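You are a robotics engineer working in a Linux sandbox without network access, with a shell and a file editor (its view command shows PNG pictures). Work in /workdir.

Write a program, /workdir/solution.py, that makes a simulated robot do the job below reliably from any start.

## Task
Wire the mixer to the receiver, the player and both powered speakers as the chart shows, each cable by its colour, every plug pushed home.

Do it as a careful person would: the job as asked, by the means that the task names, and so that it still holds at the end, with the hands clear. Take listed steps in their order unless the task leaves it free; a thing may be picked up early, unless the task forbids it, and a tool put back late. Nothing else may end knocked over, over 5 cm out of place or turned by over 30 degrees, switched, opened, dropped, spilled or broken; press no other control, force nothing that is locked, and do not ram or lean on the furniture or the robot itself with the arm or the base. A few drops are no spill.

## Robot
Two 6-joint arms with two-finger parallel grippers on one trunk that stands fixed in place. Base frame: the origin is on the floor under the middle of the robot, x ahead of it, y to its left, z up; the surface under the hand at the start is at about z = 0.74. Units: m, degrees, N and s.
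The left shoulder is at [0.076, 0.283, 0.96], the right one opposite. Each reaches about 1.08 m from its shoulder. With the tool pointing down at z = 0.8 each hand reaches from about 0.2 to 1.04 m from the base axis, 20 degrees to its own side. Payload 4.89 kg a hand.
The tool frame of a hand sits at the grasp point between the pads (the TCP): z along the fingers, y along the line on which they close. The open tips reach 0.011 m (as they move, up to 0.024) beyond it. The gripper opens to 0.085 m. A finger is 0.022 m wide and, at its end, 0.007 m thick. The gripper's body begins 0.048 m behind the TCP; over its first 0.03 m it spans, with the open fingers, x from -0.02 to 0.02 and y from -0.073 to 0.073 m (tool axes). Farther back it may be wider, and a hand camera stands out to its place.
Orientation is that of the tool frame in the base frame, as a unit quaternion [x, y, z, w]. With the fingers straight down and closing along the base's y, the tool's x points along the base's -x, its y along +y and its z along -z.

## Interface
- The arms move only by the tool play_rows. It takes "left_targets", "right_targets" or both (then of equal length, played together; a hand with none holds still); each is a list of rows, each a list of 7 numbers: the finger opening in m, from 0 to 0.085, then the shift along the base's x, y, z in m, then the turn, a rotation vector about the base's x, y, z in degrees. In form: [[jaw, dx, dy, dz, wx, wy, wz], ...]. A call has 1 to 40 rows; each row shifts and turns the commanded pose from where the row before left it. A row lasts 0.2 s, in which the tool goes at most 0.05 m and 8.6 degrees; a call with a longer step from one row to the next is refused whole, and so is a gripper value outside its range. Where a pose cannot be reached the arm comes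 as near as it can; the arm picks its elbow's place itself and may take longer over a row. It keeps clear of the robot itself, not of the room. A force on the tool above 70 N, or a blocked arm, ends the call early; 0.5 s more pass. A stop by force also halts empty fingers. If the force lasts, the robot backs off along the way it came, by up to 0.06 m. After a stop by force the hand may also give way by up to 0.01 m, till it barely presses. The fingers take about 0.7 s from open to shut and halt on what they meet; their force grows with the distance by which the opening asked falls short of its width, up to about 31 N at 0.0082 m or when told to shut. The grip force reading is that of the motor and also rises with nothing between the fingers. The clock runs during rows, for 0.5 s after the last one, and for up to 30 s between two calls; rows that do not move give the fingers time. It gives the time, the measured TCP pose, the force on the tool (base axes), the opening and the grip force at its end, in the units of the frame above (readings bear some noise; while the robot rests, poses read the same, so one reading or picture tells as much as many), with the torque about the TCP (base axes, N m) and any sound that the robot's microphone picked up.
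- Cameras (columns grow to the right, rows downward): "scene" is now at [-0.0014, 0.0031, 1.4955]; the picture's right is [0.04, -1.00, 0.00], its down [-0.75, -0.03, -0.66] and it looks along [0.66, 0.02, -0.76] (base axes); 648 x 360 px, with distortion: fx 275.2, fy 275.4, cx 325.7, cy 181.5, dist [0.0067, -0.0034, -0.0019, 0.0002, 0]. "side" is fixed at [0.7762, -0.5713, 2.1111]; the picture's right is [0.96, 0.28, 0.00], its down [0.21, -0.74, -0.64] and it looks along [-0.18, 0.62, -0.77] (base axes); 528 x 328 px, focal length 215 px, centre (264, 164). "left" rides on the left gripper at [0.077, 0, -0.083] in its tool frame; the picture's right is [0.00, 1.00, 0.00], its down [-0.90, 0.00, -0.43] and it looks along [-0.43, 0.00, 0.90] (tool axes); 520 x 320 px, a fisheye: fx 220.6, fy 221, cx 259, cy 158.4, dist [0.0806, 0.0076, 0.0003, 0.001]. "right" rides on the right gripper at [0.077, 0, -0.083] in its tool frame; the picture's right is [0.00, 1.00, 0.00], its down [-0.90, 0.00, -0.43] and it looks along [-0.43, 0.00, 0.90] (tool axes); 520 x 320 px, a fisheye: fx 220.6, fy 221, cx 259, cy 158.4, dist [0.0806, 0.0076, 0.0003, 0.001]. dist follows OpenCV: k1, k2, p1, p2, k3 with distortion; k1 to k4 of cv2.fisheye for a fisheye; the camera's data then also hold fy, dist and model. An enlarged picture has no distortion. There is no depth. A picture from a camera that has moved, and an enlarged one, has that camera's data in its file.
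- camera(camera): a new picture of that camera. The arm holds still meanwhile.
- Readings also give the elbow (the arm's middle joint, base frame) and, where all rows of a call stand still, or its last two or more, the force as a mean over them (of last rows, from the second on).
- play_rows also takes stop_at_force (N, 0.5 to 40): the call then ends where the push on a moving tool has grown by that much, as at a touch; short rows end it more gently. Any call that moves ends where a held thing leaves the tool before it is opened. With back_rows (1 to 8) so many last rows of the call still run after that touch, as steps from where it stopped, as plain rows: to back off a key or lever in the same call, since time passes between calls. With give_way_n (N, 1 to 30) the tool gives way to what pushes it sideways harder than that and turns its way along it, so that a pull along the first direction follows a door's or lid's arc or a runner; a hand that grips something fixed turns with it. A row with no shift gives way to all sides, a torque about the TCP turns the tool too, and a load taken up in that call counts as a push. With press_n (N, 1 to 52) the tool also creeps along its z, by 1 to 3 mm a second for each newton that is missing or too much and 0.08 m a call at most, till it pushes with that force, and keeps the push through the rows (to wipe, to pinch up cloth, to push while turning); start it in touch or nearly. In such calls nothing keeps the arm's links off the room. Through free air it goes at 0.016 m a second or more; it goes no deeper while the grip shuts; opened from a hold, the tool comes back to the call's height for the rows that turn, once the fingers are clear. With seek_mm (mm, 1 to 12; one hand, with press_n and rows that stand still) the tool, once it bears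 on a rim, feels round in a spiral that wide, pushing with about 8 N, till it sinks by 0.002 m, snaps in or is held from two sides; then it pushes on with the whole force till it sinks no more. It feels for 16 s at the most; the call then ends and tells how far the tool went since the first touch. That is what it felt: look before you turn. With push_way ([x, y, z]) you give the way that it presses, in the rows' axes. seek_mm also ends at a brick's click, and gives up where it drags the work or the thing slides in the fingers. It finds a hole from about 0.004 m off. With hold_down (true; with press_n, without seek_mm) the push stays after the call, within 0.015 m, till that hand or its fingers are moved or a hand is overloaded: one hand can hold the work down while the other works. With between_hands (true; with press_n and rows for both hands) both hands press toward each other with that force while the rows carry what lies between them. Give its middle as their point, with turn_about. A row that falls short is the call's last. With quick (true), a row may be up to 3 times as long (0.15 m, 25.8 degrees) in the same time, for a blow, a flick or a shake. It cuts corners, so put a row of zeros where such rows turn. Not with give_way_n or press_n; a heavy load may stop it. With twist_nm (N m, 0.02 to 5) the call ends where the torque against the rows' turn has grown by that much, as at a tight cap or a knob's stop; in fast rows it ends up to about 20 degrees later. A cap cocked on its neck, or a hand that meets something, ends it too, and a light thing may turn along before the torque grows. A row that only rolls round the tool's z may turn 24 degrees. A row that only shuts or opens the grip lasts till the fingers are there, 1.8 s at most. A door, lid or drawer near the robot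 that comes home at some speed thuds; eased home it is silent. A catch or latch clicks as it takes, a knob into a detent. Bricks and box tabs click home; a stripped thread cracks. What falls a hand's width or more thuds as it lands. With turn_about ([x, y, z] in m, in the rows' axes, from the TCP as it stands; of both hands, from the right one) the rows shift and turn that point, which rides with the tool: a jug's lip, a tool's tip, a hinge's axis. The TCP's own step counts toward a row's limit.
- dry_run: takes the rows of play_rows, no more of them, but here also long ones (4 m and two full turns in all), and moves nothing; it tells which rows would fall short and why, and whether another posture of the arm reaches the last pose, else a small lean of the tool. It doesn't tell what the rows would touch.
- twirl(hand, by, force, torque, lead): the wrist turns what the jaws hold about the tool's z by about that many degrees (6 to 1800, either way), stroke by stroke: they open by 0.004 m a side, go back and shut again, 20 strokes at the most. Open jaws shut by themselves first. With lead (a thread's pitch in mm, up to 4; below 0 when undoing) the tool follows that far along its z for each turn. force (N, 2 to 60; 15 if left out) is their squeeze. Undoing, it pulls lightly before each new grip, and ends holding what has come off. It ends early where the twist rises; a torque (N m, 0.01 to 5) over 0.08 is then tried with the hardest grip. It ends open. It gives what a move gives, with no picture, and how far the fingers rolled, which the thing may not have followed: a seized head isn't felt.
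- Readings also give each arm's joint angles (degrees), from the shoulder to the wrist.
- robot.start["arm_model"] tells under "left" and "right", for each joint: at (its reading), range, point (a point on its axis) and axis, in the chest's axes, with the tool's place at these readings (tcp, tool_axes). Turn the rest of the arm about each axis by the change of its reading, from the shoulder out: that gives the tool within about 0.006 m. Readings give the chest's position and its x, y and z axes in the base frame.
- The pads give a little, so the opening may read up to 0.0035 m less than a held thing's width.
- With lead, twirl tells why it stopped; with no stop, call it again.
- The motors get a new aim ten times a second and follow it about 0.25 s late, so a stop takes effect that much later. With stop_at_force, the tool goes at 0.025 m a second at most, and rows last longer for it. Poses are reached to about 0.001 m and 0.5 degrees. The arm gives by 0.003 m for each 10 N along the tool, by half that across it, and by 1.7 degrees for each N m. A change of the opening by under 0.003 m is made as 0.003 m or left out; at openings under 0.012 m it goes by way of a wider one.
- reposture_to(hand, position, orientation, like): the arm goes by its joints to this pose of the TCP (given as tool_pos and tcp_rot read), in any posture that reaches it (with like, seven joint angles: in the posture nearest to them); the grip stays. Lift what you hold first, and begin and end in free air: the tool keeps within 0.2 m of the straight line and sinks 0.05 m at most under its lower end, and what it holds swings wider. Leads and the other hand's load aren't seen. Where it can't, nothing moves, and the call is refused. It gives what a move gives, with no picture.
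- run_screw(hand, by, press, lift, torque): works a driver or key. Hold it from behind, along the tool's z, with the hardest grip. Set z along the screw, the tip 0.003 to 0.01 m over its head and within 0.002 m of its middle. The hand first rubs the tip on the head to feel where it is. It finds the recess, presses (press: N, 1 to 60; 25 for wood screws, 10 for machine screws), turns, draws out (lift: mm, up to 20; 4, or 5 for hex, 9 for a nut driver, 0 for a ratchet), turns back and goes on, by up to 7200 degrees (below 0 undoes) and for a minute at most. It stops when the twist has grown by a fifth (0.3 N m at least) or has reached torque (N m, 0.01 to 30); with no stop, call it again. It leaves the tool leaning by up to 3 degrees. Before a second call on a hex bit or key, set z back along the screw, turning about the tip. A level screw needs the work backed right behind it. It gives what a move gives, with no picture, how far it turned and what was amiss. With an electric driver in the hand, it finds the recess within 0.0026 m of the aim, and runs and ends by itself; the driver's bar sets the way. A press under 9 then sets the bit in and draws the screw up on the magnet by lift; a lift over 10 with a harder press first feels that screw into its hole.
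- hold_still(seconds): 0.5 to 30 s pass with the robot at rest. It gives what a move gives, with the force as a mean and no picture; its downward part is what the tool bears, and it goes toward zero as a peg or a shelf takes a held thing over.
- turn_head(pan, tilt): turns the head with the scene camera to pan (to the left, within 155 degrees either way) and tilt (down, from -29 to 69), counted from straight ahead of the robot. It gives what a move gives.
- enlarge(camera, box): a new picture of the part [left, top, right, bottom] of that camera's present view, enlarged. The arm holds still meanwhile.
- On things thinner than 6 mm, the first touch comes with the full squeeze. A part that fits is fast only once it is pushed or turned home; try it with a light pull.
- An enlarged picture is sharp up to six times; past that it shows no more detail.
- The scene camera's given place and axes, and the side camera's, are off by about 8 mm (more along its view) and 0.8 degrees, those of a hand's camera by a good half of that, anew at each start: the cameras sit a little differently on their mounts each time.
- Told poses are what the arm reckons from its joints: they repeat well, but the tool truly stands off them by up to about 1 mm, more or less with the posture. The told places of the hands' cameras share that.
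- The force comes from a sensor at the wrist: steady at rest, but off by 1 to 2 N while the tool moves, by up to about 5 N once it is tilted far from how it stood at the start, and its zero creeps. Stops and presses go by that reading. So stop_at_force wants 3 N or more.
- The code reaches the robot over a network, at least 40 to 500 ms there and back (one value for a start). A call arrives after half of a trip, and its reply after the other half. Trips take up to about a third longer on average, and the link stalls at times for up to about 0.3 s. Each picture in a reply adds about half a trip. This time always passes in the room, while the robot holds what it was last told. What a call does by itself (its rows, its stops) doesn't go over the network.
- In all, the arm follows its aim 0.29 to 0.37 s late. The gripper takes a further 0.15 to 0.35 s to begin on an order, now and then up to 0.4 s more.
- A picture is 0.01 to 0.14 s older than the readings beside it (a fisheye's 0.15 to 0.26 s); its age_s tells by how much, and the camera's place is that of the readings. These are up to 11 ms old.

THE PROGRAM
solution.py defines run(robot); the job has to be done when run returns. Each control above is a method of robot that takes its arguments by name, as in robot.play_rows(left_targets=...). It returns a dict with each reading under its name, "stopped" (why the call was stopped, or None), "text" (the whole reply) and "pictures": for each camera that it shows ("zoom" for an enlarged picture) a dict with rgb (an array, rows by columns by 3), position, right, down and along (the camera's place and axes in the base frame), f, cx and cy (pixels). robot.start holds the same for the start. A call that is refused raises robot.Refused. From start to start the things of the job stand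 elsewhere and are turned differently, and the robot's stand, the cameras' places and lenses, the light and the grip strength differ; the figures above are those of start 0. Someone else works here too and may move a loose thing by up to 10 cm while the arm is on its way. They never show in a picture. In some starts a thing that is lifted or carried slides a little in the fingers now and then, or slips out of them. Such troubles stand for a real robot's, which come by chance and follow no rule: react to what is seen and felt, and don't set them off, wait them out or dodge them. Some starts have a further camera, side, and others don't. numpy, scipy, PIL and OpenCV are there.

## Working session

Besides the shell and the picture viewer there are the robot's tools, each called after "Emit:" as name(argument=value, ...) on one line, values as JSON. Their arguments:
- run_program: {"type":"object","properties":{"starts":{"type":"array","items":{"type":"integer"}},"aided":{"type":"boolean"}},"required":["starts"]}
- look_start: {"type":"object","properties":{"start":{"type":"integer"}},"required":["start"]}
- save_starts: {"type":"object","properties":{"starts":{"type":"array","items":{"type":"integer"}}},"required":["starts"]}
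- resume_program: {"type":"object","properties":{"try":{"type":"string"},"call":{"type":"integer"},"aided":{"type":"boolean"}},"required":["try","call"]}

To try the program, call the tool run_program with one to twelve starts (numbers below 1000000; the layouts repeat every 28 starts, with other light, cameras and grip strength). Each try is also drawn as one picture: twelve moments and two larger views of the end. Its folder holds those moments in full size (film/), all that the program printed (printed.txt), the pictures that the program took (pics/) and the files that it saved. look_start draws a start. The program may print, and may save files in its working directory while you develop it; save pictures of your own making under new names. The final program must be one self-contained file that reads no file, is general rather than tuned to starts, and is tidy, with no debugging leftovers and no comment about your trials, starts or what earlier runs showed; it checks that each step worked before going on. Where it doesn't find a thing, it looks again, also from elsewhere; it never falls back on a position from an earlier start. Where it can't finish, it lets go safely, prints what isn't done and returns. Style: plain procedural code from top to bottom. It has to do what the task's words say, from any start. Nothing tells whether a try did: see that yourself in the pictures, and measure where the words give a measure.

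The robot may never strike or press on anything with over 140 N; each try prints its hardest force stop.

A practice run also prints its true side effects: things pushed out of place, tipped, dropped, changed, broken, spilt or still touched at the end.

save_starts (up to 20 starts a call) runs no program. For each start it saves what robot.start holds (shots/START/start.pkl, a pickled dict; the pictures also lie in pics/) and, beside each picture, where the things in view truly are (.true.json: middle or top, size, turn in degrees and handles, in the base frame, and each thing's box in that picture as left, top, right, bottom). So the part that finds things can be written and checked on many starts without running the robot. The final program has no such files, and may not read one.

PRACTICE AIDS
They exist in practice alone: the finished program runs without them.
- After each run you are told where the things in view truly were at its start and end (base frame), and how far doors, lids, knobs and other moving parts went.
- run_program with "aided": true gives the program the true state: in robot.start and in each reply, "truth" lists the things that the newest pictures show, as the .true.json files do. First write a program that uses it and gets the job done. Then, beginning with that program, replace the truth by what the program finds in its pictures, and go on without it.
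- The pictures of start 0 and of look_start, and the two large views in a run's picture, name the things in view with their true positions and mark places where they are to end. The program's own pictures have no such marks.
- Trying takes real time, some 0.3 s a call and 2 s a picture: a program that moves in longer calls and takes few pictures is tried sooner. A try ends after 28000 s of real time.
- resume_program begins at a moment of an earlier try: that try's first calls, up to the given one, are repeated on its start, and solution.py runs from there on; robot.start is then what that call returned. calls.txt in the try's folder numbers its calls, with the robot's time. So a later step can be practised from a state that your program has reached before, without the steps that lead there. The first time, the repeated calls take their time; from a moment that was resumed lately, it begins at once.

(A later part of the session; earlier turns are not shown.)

```bash
cd /workdir && cat src/c_room.py src/d_plugs.py
```

```text
# ---------------------------------------------------------------- free space

def solid_boxes(world):
    """Lower and upper corners, in the mixer's frame, of the table, the chart and the devices."""
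    back = np.linalg.inv(world["devices"]["mixer"])
    boxes = [((-0.2, -0.9, -0.8), (0.6, 0.9, -MIXER_HEIGHT)), ((0.34, -0.3, -0.1), (0.6, 0.3, 0.42))]
    for name, device in DEVICES.items():
        place = (back @ device_pose(world, name))[:3, 3]
        boxes += [place + box for box in np.array(device["boxes"])]
    return np.array(boxes, np.float32)


def gap_to_solids(world, balls):
    """The distance from each ball (x, y, z, radius) to the nearest solid; below zero inside one."""
    points = carry(np.linalg.inv(world["devices"]["mixer"]), balls[..., :3]).astype(np.float32)
    x, y, z = np.moveaxis(points, -1, 0).copy()
    gap = np.full(x.shape, 9, np.float32)
    for low, high in solid_boxes(world):
        a, b, c = (np.maximum(low[k] - v, v - high[k]) for k, v in enumerate((x, y, z)))
        outside = np.sqrt(np.maximum(a, 0) ** 2 + np.maximum(b, 0) ** 2 + np.maximum(c, 0) ** 2)
        gap = np.minimum(gap, outside + np.minimum(np.maximum(np.maximum(a, b), c), 0))
    return gap - balls[..., 3]


def gap_to_balls(balls, others):
    """The distance from each ball to the nearest of the others."""
    if not len(others):
        return np.full(balls.shape[:-1], 9.0)
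    distance, nearest = cKDTree(others[:, :3]).query(balls[..., :3], distance_upper_bound=0.2)
    return np.minimum(distance, 9) - np.r_[others[:, 3], 0][nearest] - balls[..., 3]


def as_balls(points, radius):
    return np.concatenate([points, np.broadcast_to(radius, points.shape[:-1])[..., None]], -1)


def fixed_balls(world):
    """Balls that fill the mixer's knobs and faders and the plugs that are home."""
    controls = as_balls(carry(world["devices"]["mixer"], MIXER_CONTROLS), 0.009)
    return np.concatenate([controls, plug_balls(world["seated"].values())])


def arm_balls(world, hand, poses, jaw):
    """Balls that fill an arm and its hand at each of a stack of tool poses."""
    own = np.concatenate([finger_balls(jaw), hand_balls(jaw)])
    return np.concatenate([place_balls(poses, own), solve_arm(world["arms"][hand], poses)[2]], 1)


def line_is_free(world, eyes, points, balls):
    """Whether no solid and none of the balls stands between the eyes and the points."""
    back = np.linalg.inv(world["devices"]["mixer"])
    start = carry(back, eyes)
    way = carry(back, points) - start + 1e-9
    free = np.ones(way.shape[:-1], bool)
    for low, high in solid_boxes(world):
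        a, b = (low + 0.002 - start) / way, (high - 0.002 - start) / way
        free &= np.maximum(np.minimum(a, b).max(-1), 0) > np.minimum(np.maximum(a, b).min(-1), 1)
    for middle, radius in zip(carry(back, balls[:, :3]), balls[:, 3]):
        share = np.clip(np.sum((middle - start) * way, -1) / np.sum(way * way, -1), 0, 1)
        free &= np.linalg.norm(start + share[..., None] * way - middle, axis=-1) > radius
    return free


def in_sight(world, view, points):
    """Whether the points lie in the picture, hidden neither by a device nor by an arm."""
    eye, pixels = camera_pose(world, view)[:3, 3], project(world, view, points)
    inside = np.all((pixels > 1) & (pixels < np.array(view["rgb"].shape[1::-1]) - 2), -1)
    balls = view["arms"][np.linalg.norm(view["arms"][:, :3] - eye, axis=1) > 0.045]
    return inside & line_is_free(world, eye, points, balls)


# ---------------------------------------------------------------- seeing cables and plugs

def outline(sides, arcs):
    """Edge points of a plug: distance from the tip, radius, angle round the axis from the
    viewer's side, the outward normal along the axis and across it, and 1 where it is coloured."""
    rows = []
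    for front, back, front_radius, back_radius, coloured in sides:
        normal = unit([back_radius - front_radius, back - front])
        count = round((back - front) / 3)
        for share in (np.arange(count) + 0.5) / count:
            rows += [(front + share * (back - front), front_radius + share * (back_radius - front_radius),
                      angle, *normal, coloured) for angle in (-90, 90)]
    for place, radius, forward, coloured, count in arcs:
        rows += [(place, radius, angle, forward, 0, coloured) for angle in np.linspace(-55, 55, count)]
    return np.array(rows) * [0.001, 0.001, np.pi / 180, 1, 1, 1]


# Distances run from the tip: to the middle of the coloured body, and as far as the socket takes it.
XLR = {"length": 0.052, "middle": 0.028, "depth": 0.015, "radius": 0.0095,
       "spine": np.arange(23, 66, 3) / 1000,
       "shape": np.array([(4, 8.5), (9, 8.5), (14, 9), (19, 9.5), (24, 9.5), (29, 9.5), (34, 9.5), (39, 8),
                          (44, 6), (49, 5.5)]) / 1000,
       "outline": outline([(0, 17, 8.5, 8.5, 0), (18, 21, 9.5, 9.5, 1), (21.5, 36.5, 8.9, 8.3, 1),
                           (36.5, 42, 8.3, 5.3, 1), (42, 52, 5.3, 4.6, 1)],
                          [(0, 8.5, 1, 0, 5), (17, 8.8, 1, 1, 7)])}
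JACK = {"length": 0.07, "middle": 0.045, "depth": 0.029, "radius": 0.007,
        "spine": np.array([36, 39, 42, 45, 48, 51, 54, 76, 79]) / 1000,
        "shape": np.array([(3, 3.2), (9, 3.2), (15, 3.2), (21, 3.2), (27, 3.2), (34, 7), (39, 7), (45, 7), (51, 7),
                           (56, 7), (65, 4.5)]) / 1000,
        "outline": outline([(3, 27, 3.2, 3.2, 0), (30, 60, 6.9, 6.7, 1), (63, 69, 4, 3.4, 0)],
                           [(1, 2, 1, 0, 2), (30, 6.7, 1, 1, 6), (60, 6.3, -1, 1, 6)])}
KIND = {colour: JACK if colour == "purple" else XLR for colour in WIRING}
CABLE_RADIUS = 0.0025
SURE = 0.36


def plug_middle(plug):
    return plug["tip"] - KIND[plug["colour"]]["middle"] * plug["axis"]


def plug_balls(plugs):
    balls = [np.zeros((0, 4))]
    for plug in plugs:
        back, radius = KIND[plug["colour"]]["shape"].T
        balls.append(as_balls(plug["tip"] - back[:, None] * plug["axis"], radius))
    return np.concatenate(balls)


def ramp(value, low, high):
    return np.clip((value - low) / (high - low), 0, 1)


def colour_maps(world, view):
    """For each cable colour, and for grey, how well each pixel fits it, from 0 to 1."""
    if "maps" not in view:
        rgb = cv2.GaussianBlur(view["rgb"], (0, 0), 0.7) * world["gains"][view["hand"]]
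        most, least = rgb.max(-1), rgb.min(-1)
        red, green, blue = np.moveaxis(rgb, -1, 0) / (most + 10)
        grey = ramp((most - least) / (most + 10), 0.29, 0.15)
        width = int(0.03 * view["scale"]) | 1
        ground = cv2.morphologyEx(least, cv2.MORPH_OPEN, np.ones((width, width), np.uint8))
        view["shade"] = np.log(rgb[..., ::2] + 20)
        view["maps"] = {
            "purple": ramp(np.minimum(red, blue) - green, 0.04, 0.16),
            "green": ramp(green - np.maximum(red, blue), 0.05, 0.25),
            "yellow": ramp(green - blue, 0.3, 0.44) * ramp(np.abs(red - green - 0.12), 0.22, 0.14),
            "orange": ramp(red - green, 0.28, 0.39) * ramp(green - blue, 0.1, 0.18),
            "white": (ramp((most - least) / (most + 10), 0.31, 0.2) * ramp(red - blue, -0.06, -0.01)
                      * ramp(least / np.percentile(most, 97), 0.27, 0.46) * ramp(ground / (least + 1), 0.95, 0.78)),
            "grey": np.maximum(grey, ramp(blue - red, 0, 0.05) * ramp(blue - red, 0.45, 0.35))}
    return view["maps"]


def long_pieces(points, pitch):
    """Those of the points that hang together over more than a plug's length."""
    if not len(points):
        return points
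    cells = np.round((points - points.min(0)) / pitch).astype(int)
    filled = np.zeros(cells.max(0) + 1, bool)
    filled[tuple(cells.T)] = True
    pieces = ndimage.label(filled, np.ones((3, 3, 3)))[0]
    spans = np.array([[part.stop - part.start for part in box] for box in ndimage.find_objects(pieces)])
    return points[(np.linalg.norm(spans, axis=1) * pitch > 0.06)[pieces[tuple(cells.T)] - 1]]


def trace_cables(world, views, middle, reach, pitch=0.0035):
    """For each colour the points about middle that have it in all pictures that show them."""
    table = world["devices"]["mixer"][2, 3] - MIXER_HEIGHT
    steps = np.arange(-reach, reach, pitch)
    heights = np.arange(table + CABLE_RADIUS, min(table + 0.3, middle[2] + reach), pitch)
    points = np.stack(np.meshgrid(middle[0] + steps, heights, middle[1] + steps, indexing="ij"), -1)
    points = points[..., [0, 2, 1]].reshape(-1, len(steps), 3)
    labels = []
    for view in views:
        maps = np.array([colour_maps(world, view)[colour] for colour in WIRING])
        label = np.where(maps.max(0) > 0.5, maps.argmax(0) + 1, 0).astype(np.uint8)
        label = np.where(label, label, cv2.dilate(label, np.ones((int(0.003 * view["scale"]) | 1,) * 2)))
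        pixels = np.clip(project(world, view, points), -9, 9999).astype(np.float32)
        labels.append(cv2.remap(label, pixels, None, cv2.INTER_NEAREST))
    likely = np.count_nonzero(labels, axis=0) >= 2
    points, labels = points[likely], np.array(labels)[:, likely]
    seen = np.array([in_sight(world, view, points) for view in views])
    possible = ~np.any(seen & (labels == 0), 0) & (gap_to_solids(world, as_balls(points, 0.001)) > 0)
    cables = {colour: points[possible & (np.sum(seen & (labels == k + 1), 0) >= 2)] for k, colour in enumerate(WIRING)}
    white = as_balls(cables["white"], 0.006)
    on_print = (gap_to_solids(world, white) < 0) & (white[:, 2] > table + 0.02)
    on_control = gap_to_balls(white, fixed_balls(world)) < 0
    cables["white"] = long_pieces(cables["white"][~on_print & ~on_control], pitch)
    return cables


def edge_points(world, view, colour, tips, axes):
    """The outlines of plugs as this camera sees them: points and their outward directions."""
    back, radius, angle, forward, outward, _ = KIND[colour]["outline"].T[:, :, None]
    sight = unit(camera_pose(world, view)[:3, 3] - tips + KIND[colour]["middle"] * axes)
    near = across(sight, axes)
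    slant = np.maximum(np.sum(near * sight, 1), 0.4)[:, None, None]
    radial = np.cos(angle) * near[:, None] + np.sin(angle) * np.cross(axes, near)[:, None]
    return (tips[:, None] - back * axes[:, None] + radius * radial, forward * axes[:, None] / slant + outward * radial)


def edge_fit(world, view, colour, tips, axes, gap):
    """How well each outline point of each plug lies on an edge of the right sort, within gap."""
    maps = colour_maps(world, view)
    if view.get("layers for") != colour:
        view["layers for"], view["layers"] = colour, np.dstack([maps[colour], maps["grey"], view["shade"]])
    points, normals = edge_points(world, view, colour, tips, axes)
    gap = max(gap, 1.2 / view["scale"])
    inner, outer = (sample(view["layers"], project(world, view, points + way * gap * normals)) for way in (-1, 1))
    contrast = np.abs(inner[..., 2] - outer[..., 2]) + np.abs(inner[..., 3] - outer[..., 3])
    contrast /= contrast + 0.4
    return np.where(KIND[colour]["outline"][:, 5], inner[..., 0] * (0.7 + 0.4 * contrast) - 0.6 * outer[..., 0],
                    contrast * (0.4 + 0.6 * inner[..., 1]) - (colour != "white") * inner[..., 0])


def outline_shown(world, view, plug):
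    return in_sight(world, view, edge_points(world, view, plug["colour"], plug["tip"][None], plug["axis"][None])[0][0])


def likeness(world, views, plug):
    """How well the pictures show this plug: its outline, and its colour all along its body and lead."""
    colour, kind = plug["colour"], KIND[plug["colour"]]
    spine = plug["tip"] - kind["spine"][:, None] * plug["axis"]
    score, count, filled = 0, 8, [[1.0]]
    for view in views:
        slant = np.linalg.norm(np.cross(unit(camera_pose(world, view)[:3, 3] - plug["tip"]), plug["axis"]))
        weight = outline_shown(world, view, plug) * ramp(slant, 0.2, 0.7)
        score += edge_fit(world, view, colour, plug["tip"][None], plug["axis"][None], 0.0014)[0] @ weight
        count += weight.sum()
        fill = sample(colour_maps(world, view)[colour], project(world, view, spine[None]))[0]
        filled.append(fill[in_sight(world, view, spine)])
    return score / count * np.concatenate(filled).mean()


def fit_plug(world, views, plug, shift, tilt, cost=None):
    """The plug near the given one (within about shift in m and tilt in degrees) that fits the pictures best."""
    colour, middle, axis = plug["colour"], plug_middle(plug), plug["axis"]
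    reach, chance = KIND[colour]["middle"], np.random.default_rng(0)
    weights = [outline_shown(world, view, plug) for view in views]
    spread = np.diag([shift] * 3 + [np.radians(tilt)] * 3) ** 2
    for gap in np.geomspace(min(shift, 0.003), 0.0004, 12):
        trials = np.r_[middle, axis] + chance.normal(size=(240, 6)) @ np.linalg.cholesky(spread + 1e-12 * np.eye(6)).T
        trials[:, 3:] = unit(trials[:, 3:])
        tips = trials[:, :3] + reach * trials[:, 3:]
        score = sum(edge_fit(world, view, colour, tips, trials[:, 3:], gap) @ weight
                    for view, weight in zip(views, weights))
        if cost:
            score = score - cost(tips, trials[:, 3:])
        best = trials[np.argsort(score)[-24:]]
        spread = 0.25 * spread + 0.75 * np.cov(best.T)
        middle, axis = best[:, :3].mean(0), unit(best[:, 3:].mean(0))
    plug = {**plug, "tip": middle + reach * axis, "axis": axis}
    return {**plug, "quality": likeness(world, views, plug)}


def find_plugs(world, views, colour, cable):
    """The plugs of one colour along a traced cable, the surest first."""
    if not len(cable):
        return []
    kind, thickness = KIND[colour], []
    for view in views:
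        mask = (cv2.GaussianBlur(colour_maps(world, view)[colour], (0, 0), 0.001 * view["scale"]) > 0.4)
        depth = cv2.distanceTransform(mask.astype(np.uint8), cv2.DIST_L2, 5)
        pixels = ndimage.map_coordinates(depth, project(world, view, cable).T[::-1], order=1)
        thickness.append(pixels * carry(np.linalg.inv(camera_pose(world, view)), cable)[:, 2] / view["focal"][0])
    bulk = np.minimum(thickness, 0.01).sum(0) * (np.sort(thickness, 0)[-2] > 0.0042)
    bulk *= gap_to_solids(world, as_balls(cable, 0.004)) > 0
    axes, found = unit(np.random.default_rng(0).normal(size=(1200, 3))), []
    while bulk.max() > 0 and len(found) < 10:
        middle = cable[np.argmax(bulk)]
        bulk[np.linalg.norm(cable - middle, axis=1) < 0.014] = 0
        tips = middle + (kind["middle"] + np.resize([-0.005, 0, 0.005], len(axes)))[:, None] * axes
        best = np.argmax(sum(edge_fit(world, view, colour, tips, axes, 0.0035).sum(1) for view in views))
        guesses = [{"colour": colour, "tip": tips[best], "axis": axes[best]},
                   {"colour": colour, "tip": tips[best] - 2 * kind["middle"] * axes[best], "axis": -axes[best]}]
        plug = max((fit_plug(world, views, guess, 0.003, 9) for guess in guesses), key=lambda plug: plug["quality"])
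        if plug["quality"] > 0.5:
            bulk[gap_to_balls(as_balls(cable, 0.003), plug_balls([plug])) < 0] = 0
        found.append(plug)
    plugs = []
    for plug in sorted(found, key=lambda plug: -plug["quality"]):
        balls = plug_balls([plug])
        if (plug["quality"] > SURE and gap_to_solids(world, balls).min() > -0.005
                and gap_to_balls(balls, np.concatenate([plug_balls(plugs), fixed_balls(world)])).min() > -0.007):
            plugs.append(plug)
    return plugs


def read_gender(world, view, plug):
    """Tells an XLR plug's gender from its face: black inside for male, grey for female; else None."""
    known, sight = plug["tip"], camera_pose(world, view)[:3, 3] - plug["tip"]
    plug = fit_plug(world, [view], plug, 0.001, 1.5, lambda tips, axes: ((tips - known) @ unit(sight) / 0.0005) ** 2)
    near = across(sight, plug["axis"])
    face = plane_grid(plug["tip"], near, np.cross(near, plug["axis"]), 0.009, 0.0005)
    radius = np.linalg.norm(face - plug["tip"], axis=-1)
    if (plug["quality"] < 0.25 or angle_between(sight, plug["axis"]) > 64
            or not in_sight(world, view, face[radius < 0.008]).all()):
        return None
    shade = sample(view["rgb"], project(world, view, face)).mean(-1)
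    inside = (radius < 0.005) & ((face - plug["tip"]) @ near > -0.001)
    share = np.percentile(shade[inside], 40) / np.percentile(shade[(radius > 0.0065) & (radius < 0.009)], 75)
    R.say('gender share', round(share, 3))  # dev
    return "male" if share < 0.13 else "female" if 0.2 < share < 0.75 else None
```

```bash
cd /workdir && cat src/e_move.py src/f_plan.py
```

```text
# ---------------------------------------------------------------- moving

OPEN = 0.085


def tool_pose(world, hand):
    reading = world["reading"]
    return make_pose(reading[hand + "_tool_pos"], Rotation.from_quat(reading[hand + "_tcp_rot"]).as_matrix())


def standing_arm(world, hand):
    return arm_balls(world, hand, tool_pose(world, hand)[None], world["reading"][hand + "_width"])[0]


def play(world, hand, steps, **options):
    """Plays steps (shift and turn) at the hand's present opening; returns why it stopped, or None."""
    for first in range(0, len(steps), 40):
        rows = [[world["jaw"][hand], *map(float, step)] for step in steps[first:first + 40]]
        world["reading"] = world["robot"].play_rows(**{hand + "_targets": rows}, **options)
        world["heard"] += " ".join(re.findall("heard:.*", world["reading"]["text"]))
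        if world["reading"]["stopped"]:
            break
    return world["reading"]["stopped"]


def set_jaw(world, hand, width):
    world["jaw"][hand] = float(width)
    play(world, hand, np.zeros((3, 6)))


def follow(world, hand, poses, pace=0.045, **options):
    """Moves straight from pose to pose, by at most pace (m) a row; returns why it stopped, or None."""
    steps, last = [], tool_pose(world, hand)
    for pose in poses:
        shift, rotation = step_between(last, pose)
        count = int(max(np.linalg.norm(shift) / pace, np.linalg.norm(rotation) / 8.4)) + 1
        steps += [np.r_[shift, rotation] / count] * count
        last = pose
    return play(world, hand, steps + [np.zeros(6)], **options)


def outer_plug(pose, plug):
    """A plug given in a pose's own frame, in the outer frame."""
    return {**plug, "tip": carry(pose, plug["tip"]), "axis": pose[:3, :3] @ plug["axis"]}


def room_at(world, hand, poses, jaw):
    """For each pose the gap (m) that the fingers keep from all that is fixed, the gap that the rest
    of the arm keeps, and the joint angles; the gaps are below zero where it can't be reached."""
    angles, spare, links = solve_arm(world["arms"][hand], poses)
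    fingers = finger_balls(jaw)
    balls = np.concatenate([place_balls(poses, np.concatenate([fingers, hand_balls(jaw)])), links], 1)
    gaps = np.minimum(gap_to_solids(world, balls), gap_to_balls(balls, fixed_balls(world)))
    gaps[spare < 3] = -1
    return gaps[:, :len(fingers)].min(1), gaps[:, len(fingers):].min(1), angles


def brushing(world, balls, ignore=None):
    """For each pose's balls, how deep (m) they reach into the cables; plugged cables count more."""
    depth = np.zeros(len(balls))
    for colour, points in world["cables"].items():
        if colour != ignore:
            plugged = sum(socket in world["seated"] for socket in WIRING[colour])
            depth += (1 + plugged) * np.maximum(-gap_to_balls(balls, as_balls(points, 0.002)).min(1), 0)
    return depth


def routes(world, hand, start, goal):
    """Ways from start to goal as stacks of poses, the short ones first."""
    arm = world["arms"][hand]
    first, last = solve_arm(arm, np.array([start, goal]))[0]
    a, b = start[:3, 3], goal[:3, 3]
    turning = angle_between(*np.array([start, goal])[:, :3, :3].swapaxes(1, 2)).max() + 0.3 * np.abs(last - first).max()
    corners = [(a, b)]
    for rise, back in ((0, 0), (0.04, 0), (0.04, 0.05), (0.1, 0), (0.08, 0.11), (0.16, 0.05), (0.22, 0.15)):
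        height = max(min(a[2], b[2]) + rise, min(max(a[2], b[2]) + rise, 1.12))
        corners.append([np.array([p[0] - back, p[1], max(p[2], height)]) for p in (a, b)])
    for over_a, over_b in corners:
        poses = []
        for p, q, low, high in ((a, over_a, 0, 0), (over_a, over_b, 0, 1), (over_b, b, 1, 1)):
            count = int(np.ceil(max(np.linalg.norm(q - p) / 0.03, (high - low) * turning / 8)))
            for share in np.linspace(0, 1, count + 1)[1:]:
                angles = first + (low + share * (high - low)) * (last - first)
                poses.append(make_pose(p + share * (q - p), tool_axes(arm, angles)))
        yield np.array(poses[:-1] + [goal])


def best_route(world, hand, goal):
    """The best free way to a pose and the gap that it keeps from the other arm, or None."""
    start, jaw, held = tool_pose(world, hand), world["reading"][hand + "_width"], world["held"].get(hand)
    other, best = standing_arm(world, OTHER[hand]), (np.inf, None)
    for poses in routes(world, hand, start, goal):
        poses = np.concatenate([[start], poses])
        fingers, rest, angles = room_at(world, hand, poses, jaw)
        balls, gap = arm_balls(world, hand, poses, jaw), np.minimum(fingers, rest)
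        if held:
            load = place_balls(poses, plug_balls([held]))
            balls = np.concatenate([balls, load], 1)
            gap = np.min([gap, gap_to_solids(world, load).min(1),
                          gap_to_balls(load, fixed_balls(world)).min(1)], 0)
        gone = np.r_[0, np.cumsum(np.linalg.norm(np.diff(poses[:, :3, 3], axis=0), axis=1))]
        wanted = np.minimum(0.018, np.minimum(max(gap[0], -0.005) + 0.2 * gone, gap[-1] + 0.2 * (gone[-1] - gone)))
        if np.any(gap[1:] < wanted[1:] - 0.002) or gap[-1] < 0 or np.abs(np.diff(angles, axis=0)).max() > 45:
            continue
        apart = gap_to_balls(balls[1:], other).min()
        cost = gone[-1] + 10 * brushing(world, balls, held and held["colour"]).sum() + 0.5 * (apart < 0.03)
        if cost < best[0]:
            best = cost, (poses[1:], apart)
    return best[1]


def travel(world, hand, goal, make_room=True):
    """Takes a hand to a pose by a free way, parking the other if need be; tells whether it got there."""
    route = best_route(world, hand, goal)
    if route and route[1] < 0.03 and make_room and park(world, OTHER[hand]):
        route = best_route(world, hand, goal)
    if not route or route[1] < 0.015:
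        return False
    follow(world, hand, route[0])
    shift, rotation = step_between(tool_pose(world, hand), goal)
    return np.linalg.norm(shift) < 0.008 and np.linalg.norm(rotation) < 4


def park(world, hand):
    rest = make_pose([0.4, 0.52 * SIDE[hand], 1.1], turn(UP, 20 * SIDE[hand]) @ turn(LEFT, 180))
    return travel(world, hand, rest, make_room=False)


# ---------------------------------------------------------------- looking

def snapshot(world, hand, target, radius):
    """An enlarged picture of what lies within radius of target, or None if that is out of view."""
    lens, tool = world["lenses"][hand], tool_pose(world, hand)
    local = carry(np.linalg.inv(tool @ world["mount"][hand]), target)
    size, middle = np.array(lens["rgb"].shape[1::-1]), to_pixels(lens, local)
    if np.any(middle < 0) or np.any(middle > size) or local[2] < 0.02:
        return None
    half = int(np.clip(lens["focal"][0] * np.arctan(radius / np.linalg.norm(local)), 28, size[1] / 2 - 1))
    corner = np.clip(middle - half, 0, size - 2 * half).astype(int)
    reply = world["robot"].enlarge(camera=hand, box=[*corner.tolist(), *(corner + 2 * half).tolist()])
    view = read_view(reply["pictures"]["zoom"], hand, tool)
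    view["scale"] = view["focal"][0] / local[2]
    view["arms"] = np.concatenate([standing_arm(world, side) for side in HANDS])
    return view


def view_poses(target, way, distance, within):
    """Tool poses that show the target, clear of the fingers, from up to within degrees off way."""
    first, second = side_axes(way)
    ways = [way] + [turn(first * np.cos(k) + second * np.sin(k), off) @ way
                    for off in np.linspace(0, within, 4)[1:] for k in np.arange(8) * np.pi / 4]
    poses, costs = [], []
    rolls = np.array([make_pose(0, turn(UP, roll) @ turn(AHEAD, -10)) for roll in range(0, 360, 20)])
    for direction, farther in itertools.product(ways, (1, 1.25, 1.6)):
        frame = make_pose(target + farther * distance * direction, np.stack([*side_axes(-direction), -direction], 1))
        poses.append(frame @ rolls @ np.linalg.inv(CAMERA_MOUNT))
        costs += [angle_between(direction, way) / 15 + 3 * (farther - 1)] * len(rolls)
    return np.concatenate(poses), np.array(costs)


def look(world, hands, target, radius, way, distance, within=25):
    """Brings one of the hands' cameras to about distance from the target, on the side that way
    points to, and returns its enlarged picture; None where no such view can be had."""
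    poses, costs = view_poses(target, unit(way), distance, within)
    eyes, options = carry(poses, CAMERA_MOUNT[:3, 3]), []
    for hand in hands:
        arm, other = world["arms"][hand], standing_arm(world, OTHER[hand])
        angles, spare, _ = solve_arm(arm, poses)
        cost = costs + np.abs(angles - solve_arm(arm, tool_pose(world, hand)[None])[0]).max(1) / 70
        cost += np.abs(angles[:, 5]) / 200
        usable = np.flatnonzero((spare > 8) & line_is_free(world, eyes, target, other))
        usable = usable[np.argsort(cost[usable])[:400]]
        if len(usable):
            balls = arm_balls(world, hand, poses[usable], OPEN)
            free = np.minimum(gap_to_solids(world, balls), gap_to_balls(balls, other) - 0.01).min(1) > 0.04
            free &= brushing(world, balls + [0, 0, 0, 0.015]) == 0
            options += [(cost[k], hand, k) for k in usable[free]]
    for _, hand, k in sorted(options)[:18:3]:
        if travel(world, hand, poses[k], make_room=len(hands) > 1):
            return snapshot(world, hand, target, radius)
    return None


# ---------------------------------------------------------------- finding the equipment

def blobs(mask, grid, least, most):
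    count, _, stats, middles = cv2.connectedComponentsWithStats(mask.astype(np.uint8))
    return [grid[round(middles[k, 1]), round(middles[k, 0])] for k in range(1, count) if least <= stats[k, 4] <= most]


def spot_mixer(world, view):
    """The mixer's rough pose from its row of two red and two blue knobs, or None."""
    knob = np.array(DEVICES["mixer"]["marks"]["knob 0"][1])
    grid = plane_grid(np.array([0.6, 0, TABLE_Z + MIXER_HEIGHT + knob[2]]), AHEAD, LEFT, 0.55, 0.0015)
    red, green, blue = np.moveaxis(sample(cv2.GaussianBlur(view["rgb"], (0, 0), 1), project(world, view, grid)), -1, 0)
    reds = blobs((red > 1.5 * green + 15) & (green < 1.4 * blue + 10), grid, 12, 100)
    blues = blobs(blue > 1.3 * red + 25, grid, 12, 100)
    for first, last in itertools.product(reds, blues):
        row = first - last
        if (abs(np.linalg.norm(row) - 0.12) < 0.012
                and np.linalg.norm(reds - (first - row / 3), axis=1).min() < 0.004
                and np.linalg.norm(blues - (last + row / 3), axis=1).min() < 0.004):
            axes = np.stack([np.cross(unit(row), UP), unit(row), UP], 1)
            return make_pose((first + last) / 2 - axes @ (knob - 0.06 * LEFT), axes)
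    return None


def find_mixer(world):
    """Draws both hands back and up, then looks over the table until the mixer shows."""
    for side, yaw in ((0.2, -20), (0.2, 10), (0.35, -45), (0.35, 20)):
        for hand in HANDS:
            axes = turn(UP, yaw * SIDE[hand]) @ turn(LEFT, 160)
            follow(world, hand, [make_pose([0.46, side * SIDE[hand], 1.08], axes)])
        for hand in HANDS:
            target = carry(tool_pose(world, hand) @ CAMERA_MOUNT, [0, 0, 0.4])
            pose = spot_mixer(world, snapshot(world, hand, target - 0.12 * SIDE[hand] * LEFT, 0.33))
            if pose is not None:
                world["devices"]["mixer"] = pose
                return True
    return False


def survey_equipment(world):
    """Measures every device's place and, with them, how the cameras truly sit; returns those not found."""
    axes, shots = world["devices"]["mixer"][:3, :3], []

    def shoot(hands, names, radius, way, distance):
        middle = np.mean([socket_of(world, mark)[0] for name in names for mark in DEVICES[name]["marks"]], 0)
        view = look(world, hands, middle + 0.004 * axes @ unit(way), radius, axes @ way, distance)
        shots.extend((view, name) for name in names if view)

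    def fit():
        sightings = []
        for reach in (0.025, 0.01):
            sightings = [seen for view, name in shots for seen in find_marks(world, view, name, reach)]
            if sightings:
                adjust(world, sightings)
        views = {name: {id(seen[2]) for seen in sightings if seen[0] == name} for name in DEVICES}
        return sightings, [name for name in DEVICES if len(views[name]) < (4 if name == "mixer" else 2)]

    for hand in HANDS:
        other = OTHER[hand]
        for way in ((-1, -0.5 * SIDE[other], 0.8), (-1, 0.4 * SIDE[other], 0.8)):
            shoot([other], [other + " speaker"], 0.075, way, 0.28)
        for way in ((-0.6, 0.1 * SIDE[hand], 1), (0.1, 0.7 * SIDE[hand], 1), (0.2, -0.3 * SIDE[hand], 1)):
            shoot([hand], ["mixer"], 0.135, way, 0.24)
        shoot([hand], ["receiver", "player"], 0.1, (-1, 0.5 * SIDE[hand], 0.8), 0.26)
        park(world, hand)
    sightings, missing = fit()
    for way in ((-1, 0, 1.2), (-1, 0.7, 0.6), (-1, -0.7, 0.6)):
        for name in missing:
            shoot(HANDS, [name], 0.13, way, 0.3)
        if missing:
            sightings, missing = fit()
    if "mixer" not in missing:
        balance_colours(world, sightings)
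    return missing


# ---------------------------------------------------------------- planning grips

WORKING_LEANS = (36, 46, 56, 66)
STANDOFF = 0.045


def plug_frame(plug):
    """The pose with its origin at the plug's tip and its z along the plug."""
    return make_pose(plug["tip"], np.stack([*side_axes(plug["axis"]), plug["axis"]], 1))


def plug_shift(old, new):
    """The shortest motion that takes one pose of a plug to another."""
    rotation = turn(np.cross(old["axis"], new["axis"]), angle_between(old["axis"], new["axis"]))
    return make_pose(new["tip"] - rotation @ old["tip"], rotation)


def seated_plug(world, colour, socket):
    mouth, way = socket_of(world, socket)
    return {"colour": colour, "tip": mouth + KIND[colour]["depth"] * way, "axis": way}


def backed_off(poses, by):
    return shifted(poses, -by * poses[..., :3, 2])


def clutter_near(world, plug):
    """Points of the cables and loose plugs round a plug, without the plug itself and its own lead."""
    kind, points = KIND[plug["colour"]], [np.zeros((0, 3))]
    lead = as_balls(plug["tip"] - (kind["length"] + np.array([[0.002], [0.01], [0.018]])) * plug["axis"], 0.004)
    own = np.concatenate([plug_balls([plug]), lead])
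    for colour, cable in world["cables"].items():
        margin = 0.007 if colour == plug["colour"] else 0.0015
        points.append(cable[gap_to_balls(as_balls(cable, margin), own) > 0])
    for other in itertools.chain(*world["plugs"].values()):
        if np.linalg.norm(plug_middle(other) - plug_middle(plug)) > 0.01:
            balls = plug_balls([other])[:, None]
            corners = np.array(list(itertools.product((-0.57, 0.57), repeat=3)))
            points.append((balls[..., :3] + balls[..., 3:] * corners).reshape(-1, 3))
    points = np.concatenate(points)
    return points[np.linalg.norm(points - plug_middle(plug), axis=1) < 0.1]


def caught_by_fingers(poses, jaws, points):
    """For each pose, how many of the points lie between the fingers or in their way."""
    local = carry(np.linalg.inv(poses), points)
    return np.sum((np.abs(local[..., 0]) < 0.0115) & (np.abs(local[..., 1]) < np.reshape(jaws, (-1, 1)) / 2 + 0.007)
                  & (local[..., 2] < 0.022) & (local[..., 2] > -0.05), 1)


def grips_on(world, plug, leans, fronts):
    """Grips on a plug, the best for each side and lean, as (cost, pose, jaw, lean). lean is the angle of the
    tool to the plug, front the distance of the fingers from its tip, bite how far they reach past its axis."""
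    axis, width = plug["axis"], 2 * KIND[plug["colour"]]["radius"]
    up, side = side_axes(axis)
    ways = list(itertools.product(leans, [-8, 8, *range(-180, 180, 15)]))
    depths = list(itertools.product(fronts, [0.015, 0.013, 0.011, *np.arange(0.0098, 0.003, -0.0007)], (0.013, 0.006)))
    lean, roll, front, bite, slack = np.array([way + depth for way in ways for depth in depths]).T[..., None]
    sin, cos = np.abs(np.sin(np.radians(lean))), np.cos(np.radians(lean))
    out = np.cos(np.radians(roll)) * up + np.sin(np.radians(roll)) * side
    z, x = cos * axis - sin * out, np.sign(lean) * (sin * axis + cos * out)
    end = plug["tip"] - (front + 0.011 * sin) * axis - (bite - 0.011 * np.abs(cos)) * out
    poses = np.tile(np.eye(4), (len(end), 1, 1))
    poses[:, :3] = np.stack([x, np.cross(z, x), z, end - tip_reach(width) * z], -1)
    jaws = width + slack[:, 0]
    cost = (0.012 / bite[:, 0]) ** 2 + 0.005 / slack[:, 0] + caught_by_fingers(poses, jaws, clutter_near(world, plug)) / 7
    for jaw in np.unique(jaws):
        balls = place_balls(poses[jaws == jaw], np.concatenate([finger_balls(width), finger_balls(jaw)]))
        gap = np.minimum(gap_to_solids(world, balls), gap_to_balls(balls, fixed_balls(world))).min(1)
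        cost[jaws == jaw] += np.where(gap > 0.0002, 0, np.inf)
    best = cost.reshape(len(ways), -1).argmin(1) + np.arange(len(ways)) * len(depths)
    return [(cost[k], poses[k], jaws[k], lean[k, 0]) for k in best if np.isfinite(cost[k])]


def arm_costs(world, hand, poses, jaw, ignore=None):
    """What it costs to bring the hand along its z to each pose; endless where that can't be done."""
    cost = np.zeros(len(poses))
    for stack in (poses, backed_off(poses, STANDOFF)):
        fingers, rest, angles = room_at(world, hand, stack, jaw)
        cost += np.where((rest > 0.002) & (fingers > -0.0005), ramp(rest, 0.008, 0.002), np.inf)
        cost += 60 * brushing(world, place_balls(stack, hand_balls(jaw)), ignore)
        cost += ramp(solve_arm(world["arms"][hand], stack)[1], 18, 3) + np.abs(angles[:, 0]) / 120
    return cost


def seat_poses(world, hand, held, socket):
    """Tool poses, all round, that hold the plug home in the socket, and what each costs."""
    home = seated_plug(world, held["colour"], socket)
    rolls = np.array([make_pose(0, turn(UP, roll)) for roll in range(0, 360, 10)])
    poses = plug_frame(home) @ rolls @ np.linalg.inv(plug_frame(held))
    jaw = 2 * KIND[held["colour"]]["radius"] + 0.008
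    others = np.concatenate([np.zeros((0, 3))] + [p for c, p in world["cables"].items() if c != held["colour"]])
    others = others[np.linalg.norm(others - home["tip"], axis=1) < 0.12]
    usual = angle_between(across(-poses[:, :3, 2], home["axis"]), side_axes(home["axis"])[0])
    return poses, (arm_costs(world, hand, poses, jaw, held["colour"]) + caught_by_fingers(poses, jaw, others) / 15
                   + usual / 60)


def plan_grips(world, plug, socket):
    """Grips from which the plug can go straight into the socket, as (cost, hand, pose, jaw), the best first."""
    grips = grips_on(world, plug, WORKING_LEANS, [KIND[plug["colour"]]["depth"] + 0.004])
    plans = []
    for hand, lean in itertools.product(HANDS, WORKING_LEANS):
        some = [grip for grip in grips if grip[3] == lean]
        if some:
            costs, poses, jaws, _ = map(np.array, zip(*some))
            held = outer_plug(np.linalg.inv(poses[np.argmin(costs)]), plug)
            costs += arm_costs(world, hand, poses, jaws.min()) + seat_poses(world, hand, held, socket)[1].min()
            plans += [(cost + abs(lean - 48) / 15, hand, pose, jaw) for cost, pose, jaw in zip(costs, poses, jaws)]
    return sorted((plan for plan in plans if np.isfinite(plan[0])), key=lambda plan: plan[0])


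def plan_any_grips(world, plug):
    """Grips that will do to carry the plug somewhere else, the best first."""
    kind = KIND[plug["colour"]]
    grips = grips_on(world, plug, (46, 66, 90, 114, -66, -90, -114, -134), kind["middle"] - np.array([0.011, 0.019]))
    if not grips:
        return []
    costs, poses, jaws, _ = map(np.array, zip(*grips))
    plans = [(cost, hand, pose, jaw) for hand in HANDS
             for cost, pose, jaw in zip(costs + arm_costs(world, hand, poses, jaws.min()), poses, jaws)]
    return sorted((plan for plan in plans if np.isfinite(plan[0])), key=lambda plan: plan[0])


def resting_places(world, plug, socket):
    """Poses of the plug on the open table from which a hand could take it to the socket, with their costs."""
    colour, kind, mixer = plug["colour"], KIND[plug["colour"]], world["devices"]["mixer"]
    spots = carry(mixer, [(x, y, kind["radius"] - MIXER_HEIGHT) for x in np.arange(-0.12, 0.15, 0.04)
                          for y in np.arange(-0.42, 0.43, 0.04)])
    others = as_balls(np.concatenate([np.zeros((0, 3))] + [p for c, p in world["cables"].items() if c != colour]), 0.0)
    free = gap_to_solids(world, as_balls(spots + 0.04 * UP, 0.044)) > 0
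    free &= gap_to_balls(as_balls(spots, 0.045), others) > 0
    for end in WIRING[colour]:
        if end in world["seated"]:
            free &= np.linalg.norm(spots - socket_of(world, end)[0], axis=1) < (0.36 if colour == "white" else 0.27)
    rests = [{**plug, "axis": axis, "tip": spot + kind["middle"] * axis}
             for spot in spots[free] for axis in (turn(UP, k) @ AHEAD for k in range(0, 360, 30))]
    if not rests:
        return [], []
    frames = np.array([plug_frame(rest) for rest in rests])
    bare = {**world, "cables": {}, "plugs": {}}
    _, pose, jaw, _ = min(grips_on(bare, rests[0], [46], [kind["depth"] + 0.004]), key=lambda grip: grip[0])
    held, poses = outer_plug(np.linalg.inv(pose), rests[0]), frames @ np.linalg.inv(frames[0]) @ pose
    costs = np.min([arm_costs(world, hand, poses, jaw, colour) + seat_poses(world, hand, held, socket)[1].min()
                    for hand in HANDS], 0)
    lead = place_balls(frames, np.array([(0.02, 0, -back, 0.02) for back in (0.07, 0.1, 0.13, 0.16)]))
    return rests, costs + 0.5 * np.sum(gap_to_solids(world, lead) < 0, 1)


def plan_rest(world, hand, held, places):
    """The cost and tool pose of the best of the places on which to lay a held plug."""
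    rests, costs = places
    side = across(-UP, held["axis"])
    frame = make_pose(held["tip"], np.stack([side, np.cross(held["axis"], side), held["axis"]], 1))
    poses = shifted(np.array([plug_frame(rest) for rest in rests]) @ np.linalg.inv(frame), 0.002 * UP)
    jaw = 2 * KIND[held["colour"]]["radius"] + 0.008
    poses[:, 2, 3] += np.maximum(0.002 - gap_to_solids(world, place_balls(poses, finger_balls(jaw))).min(1), 0)
    return poses, costs + arm_costs(world, hand, poses, jaw, held["colour"])
```

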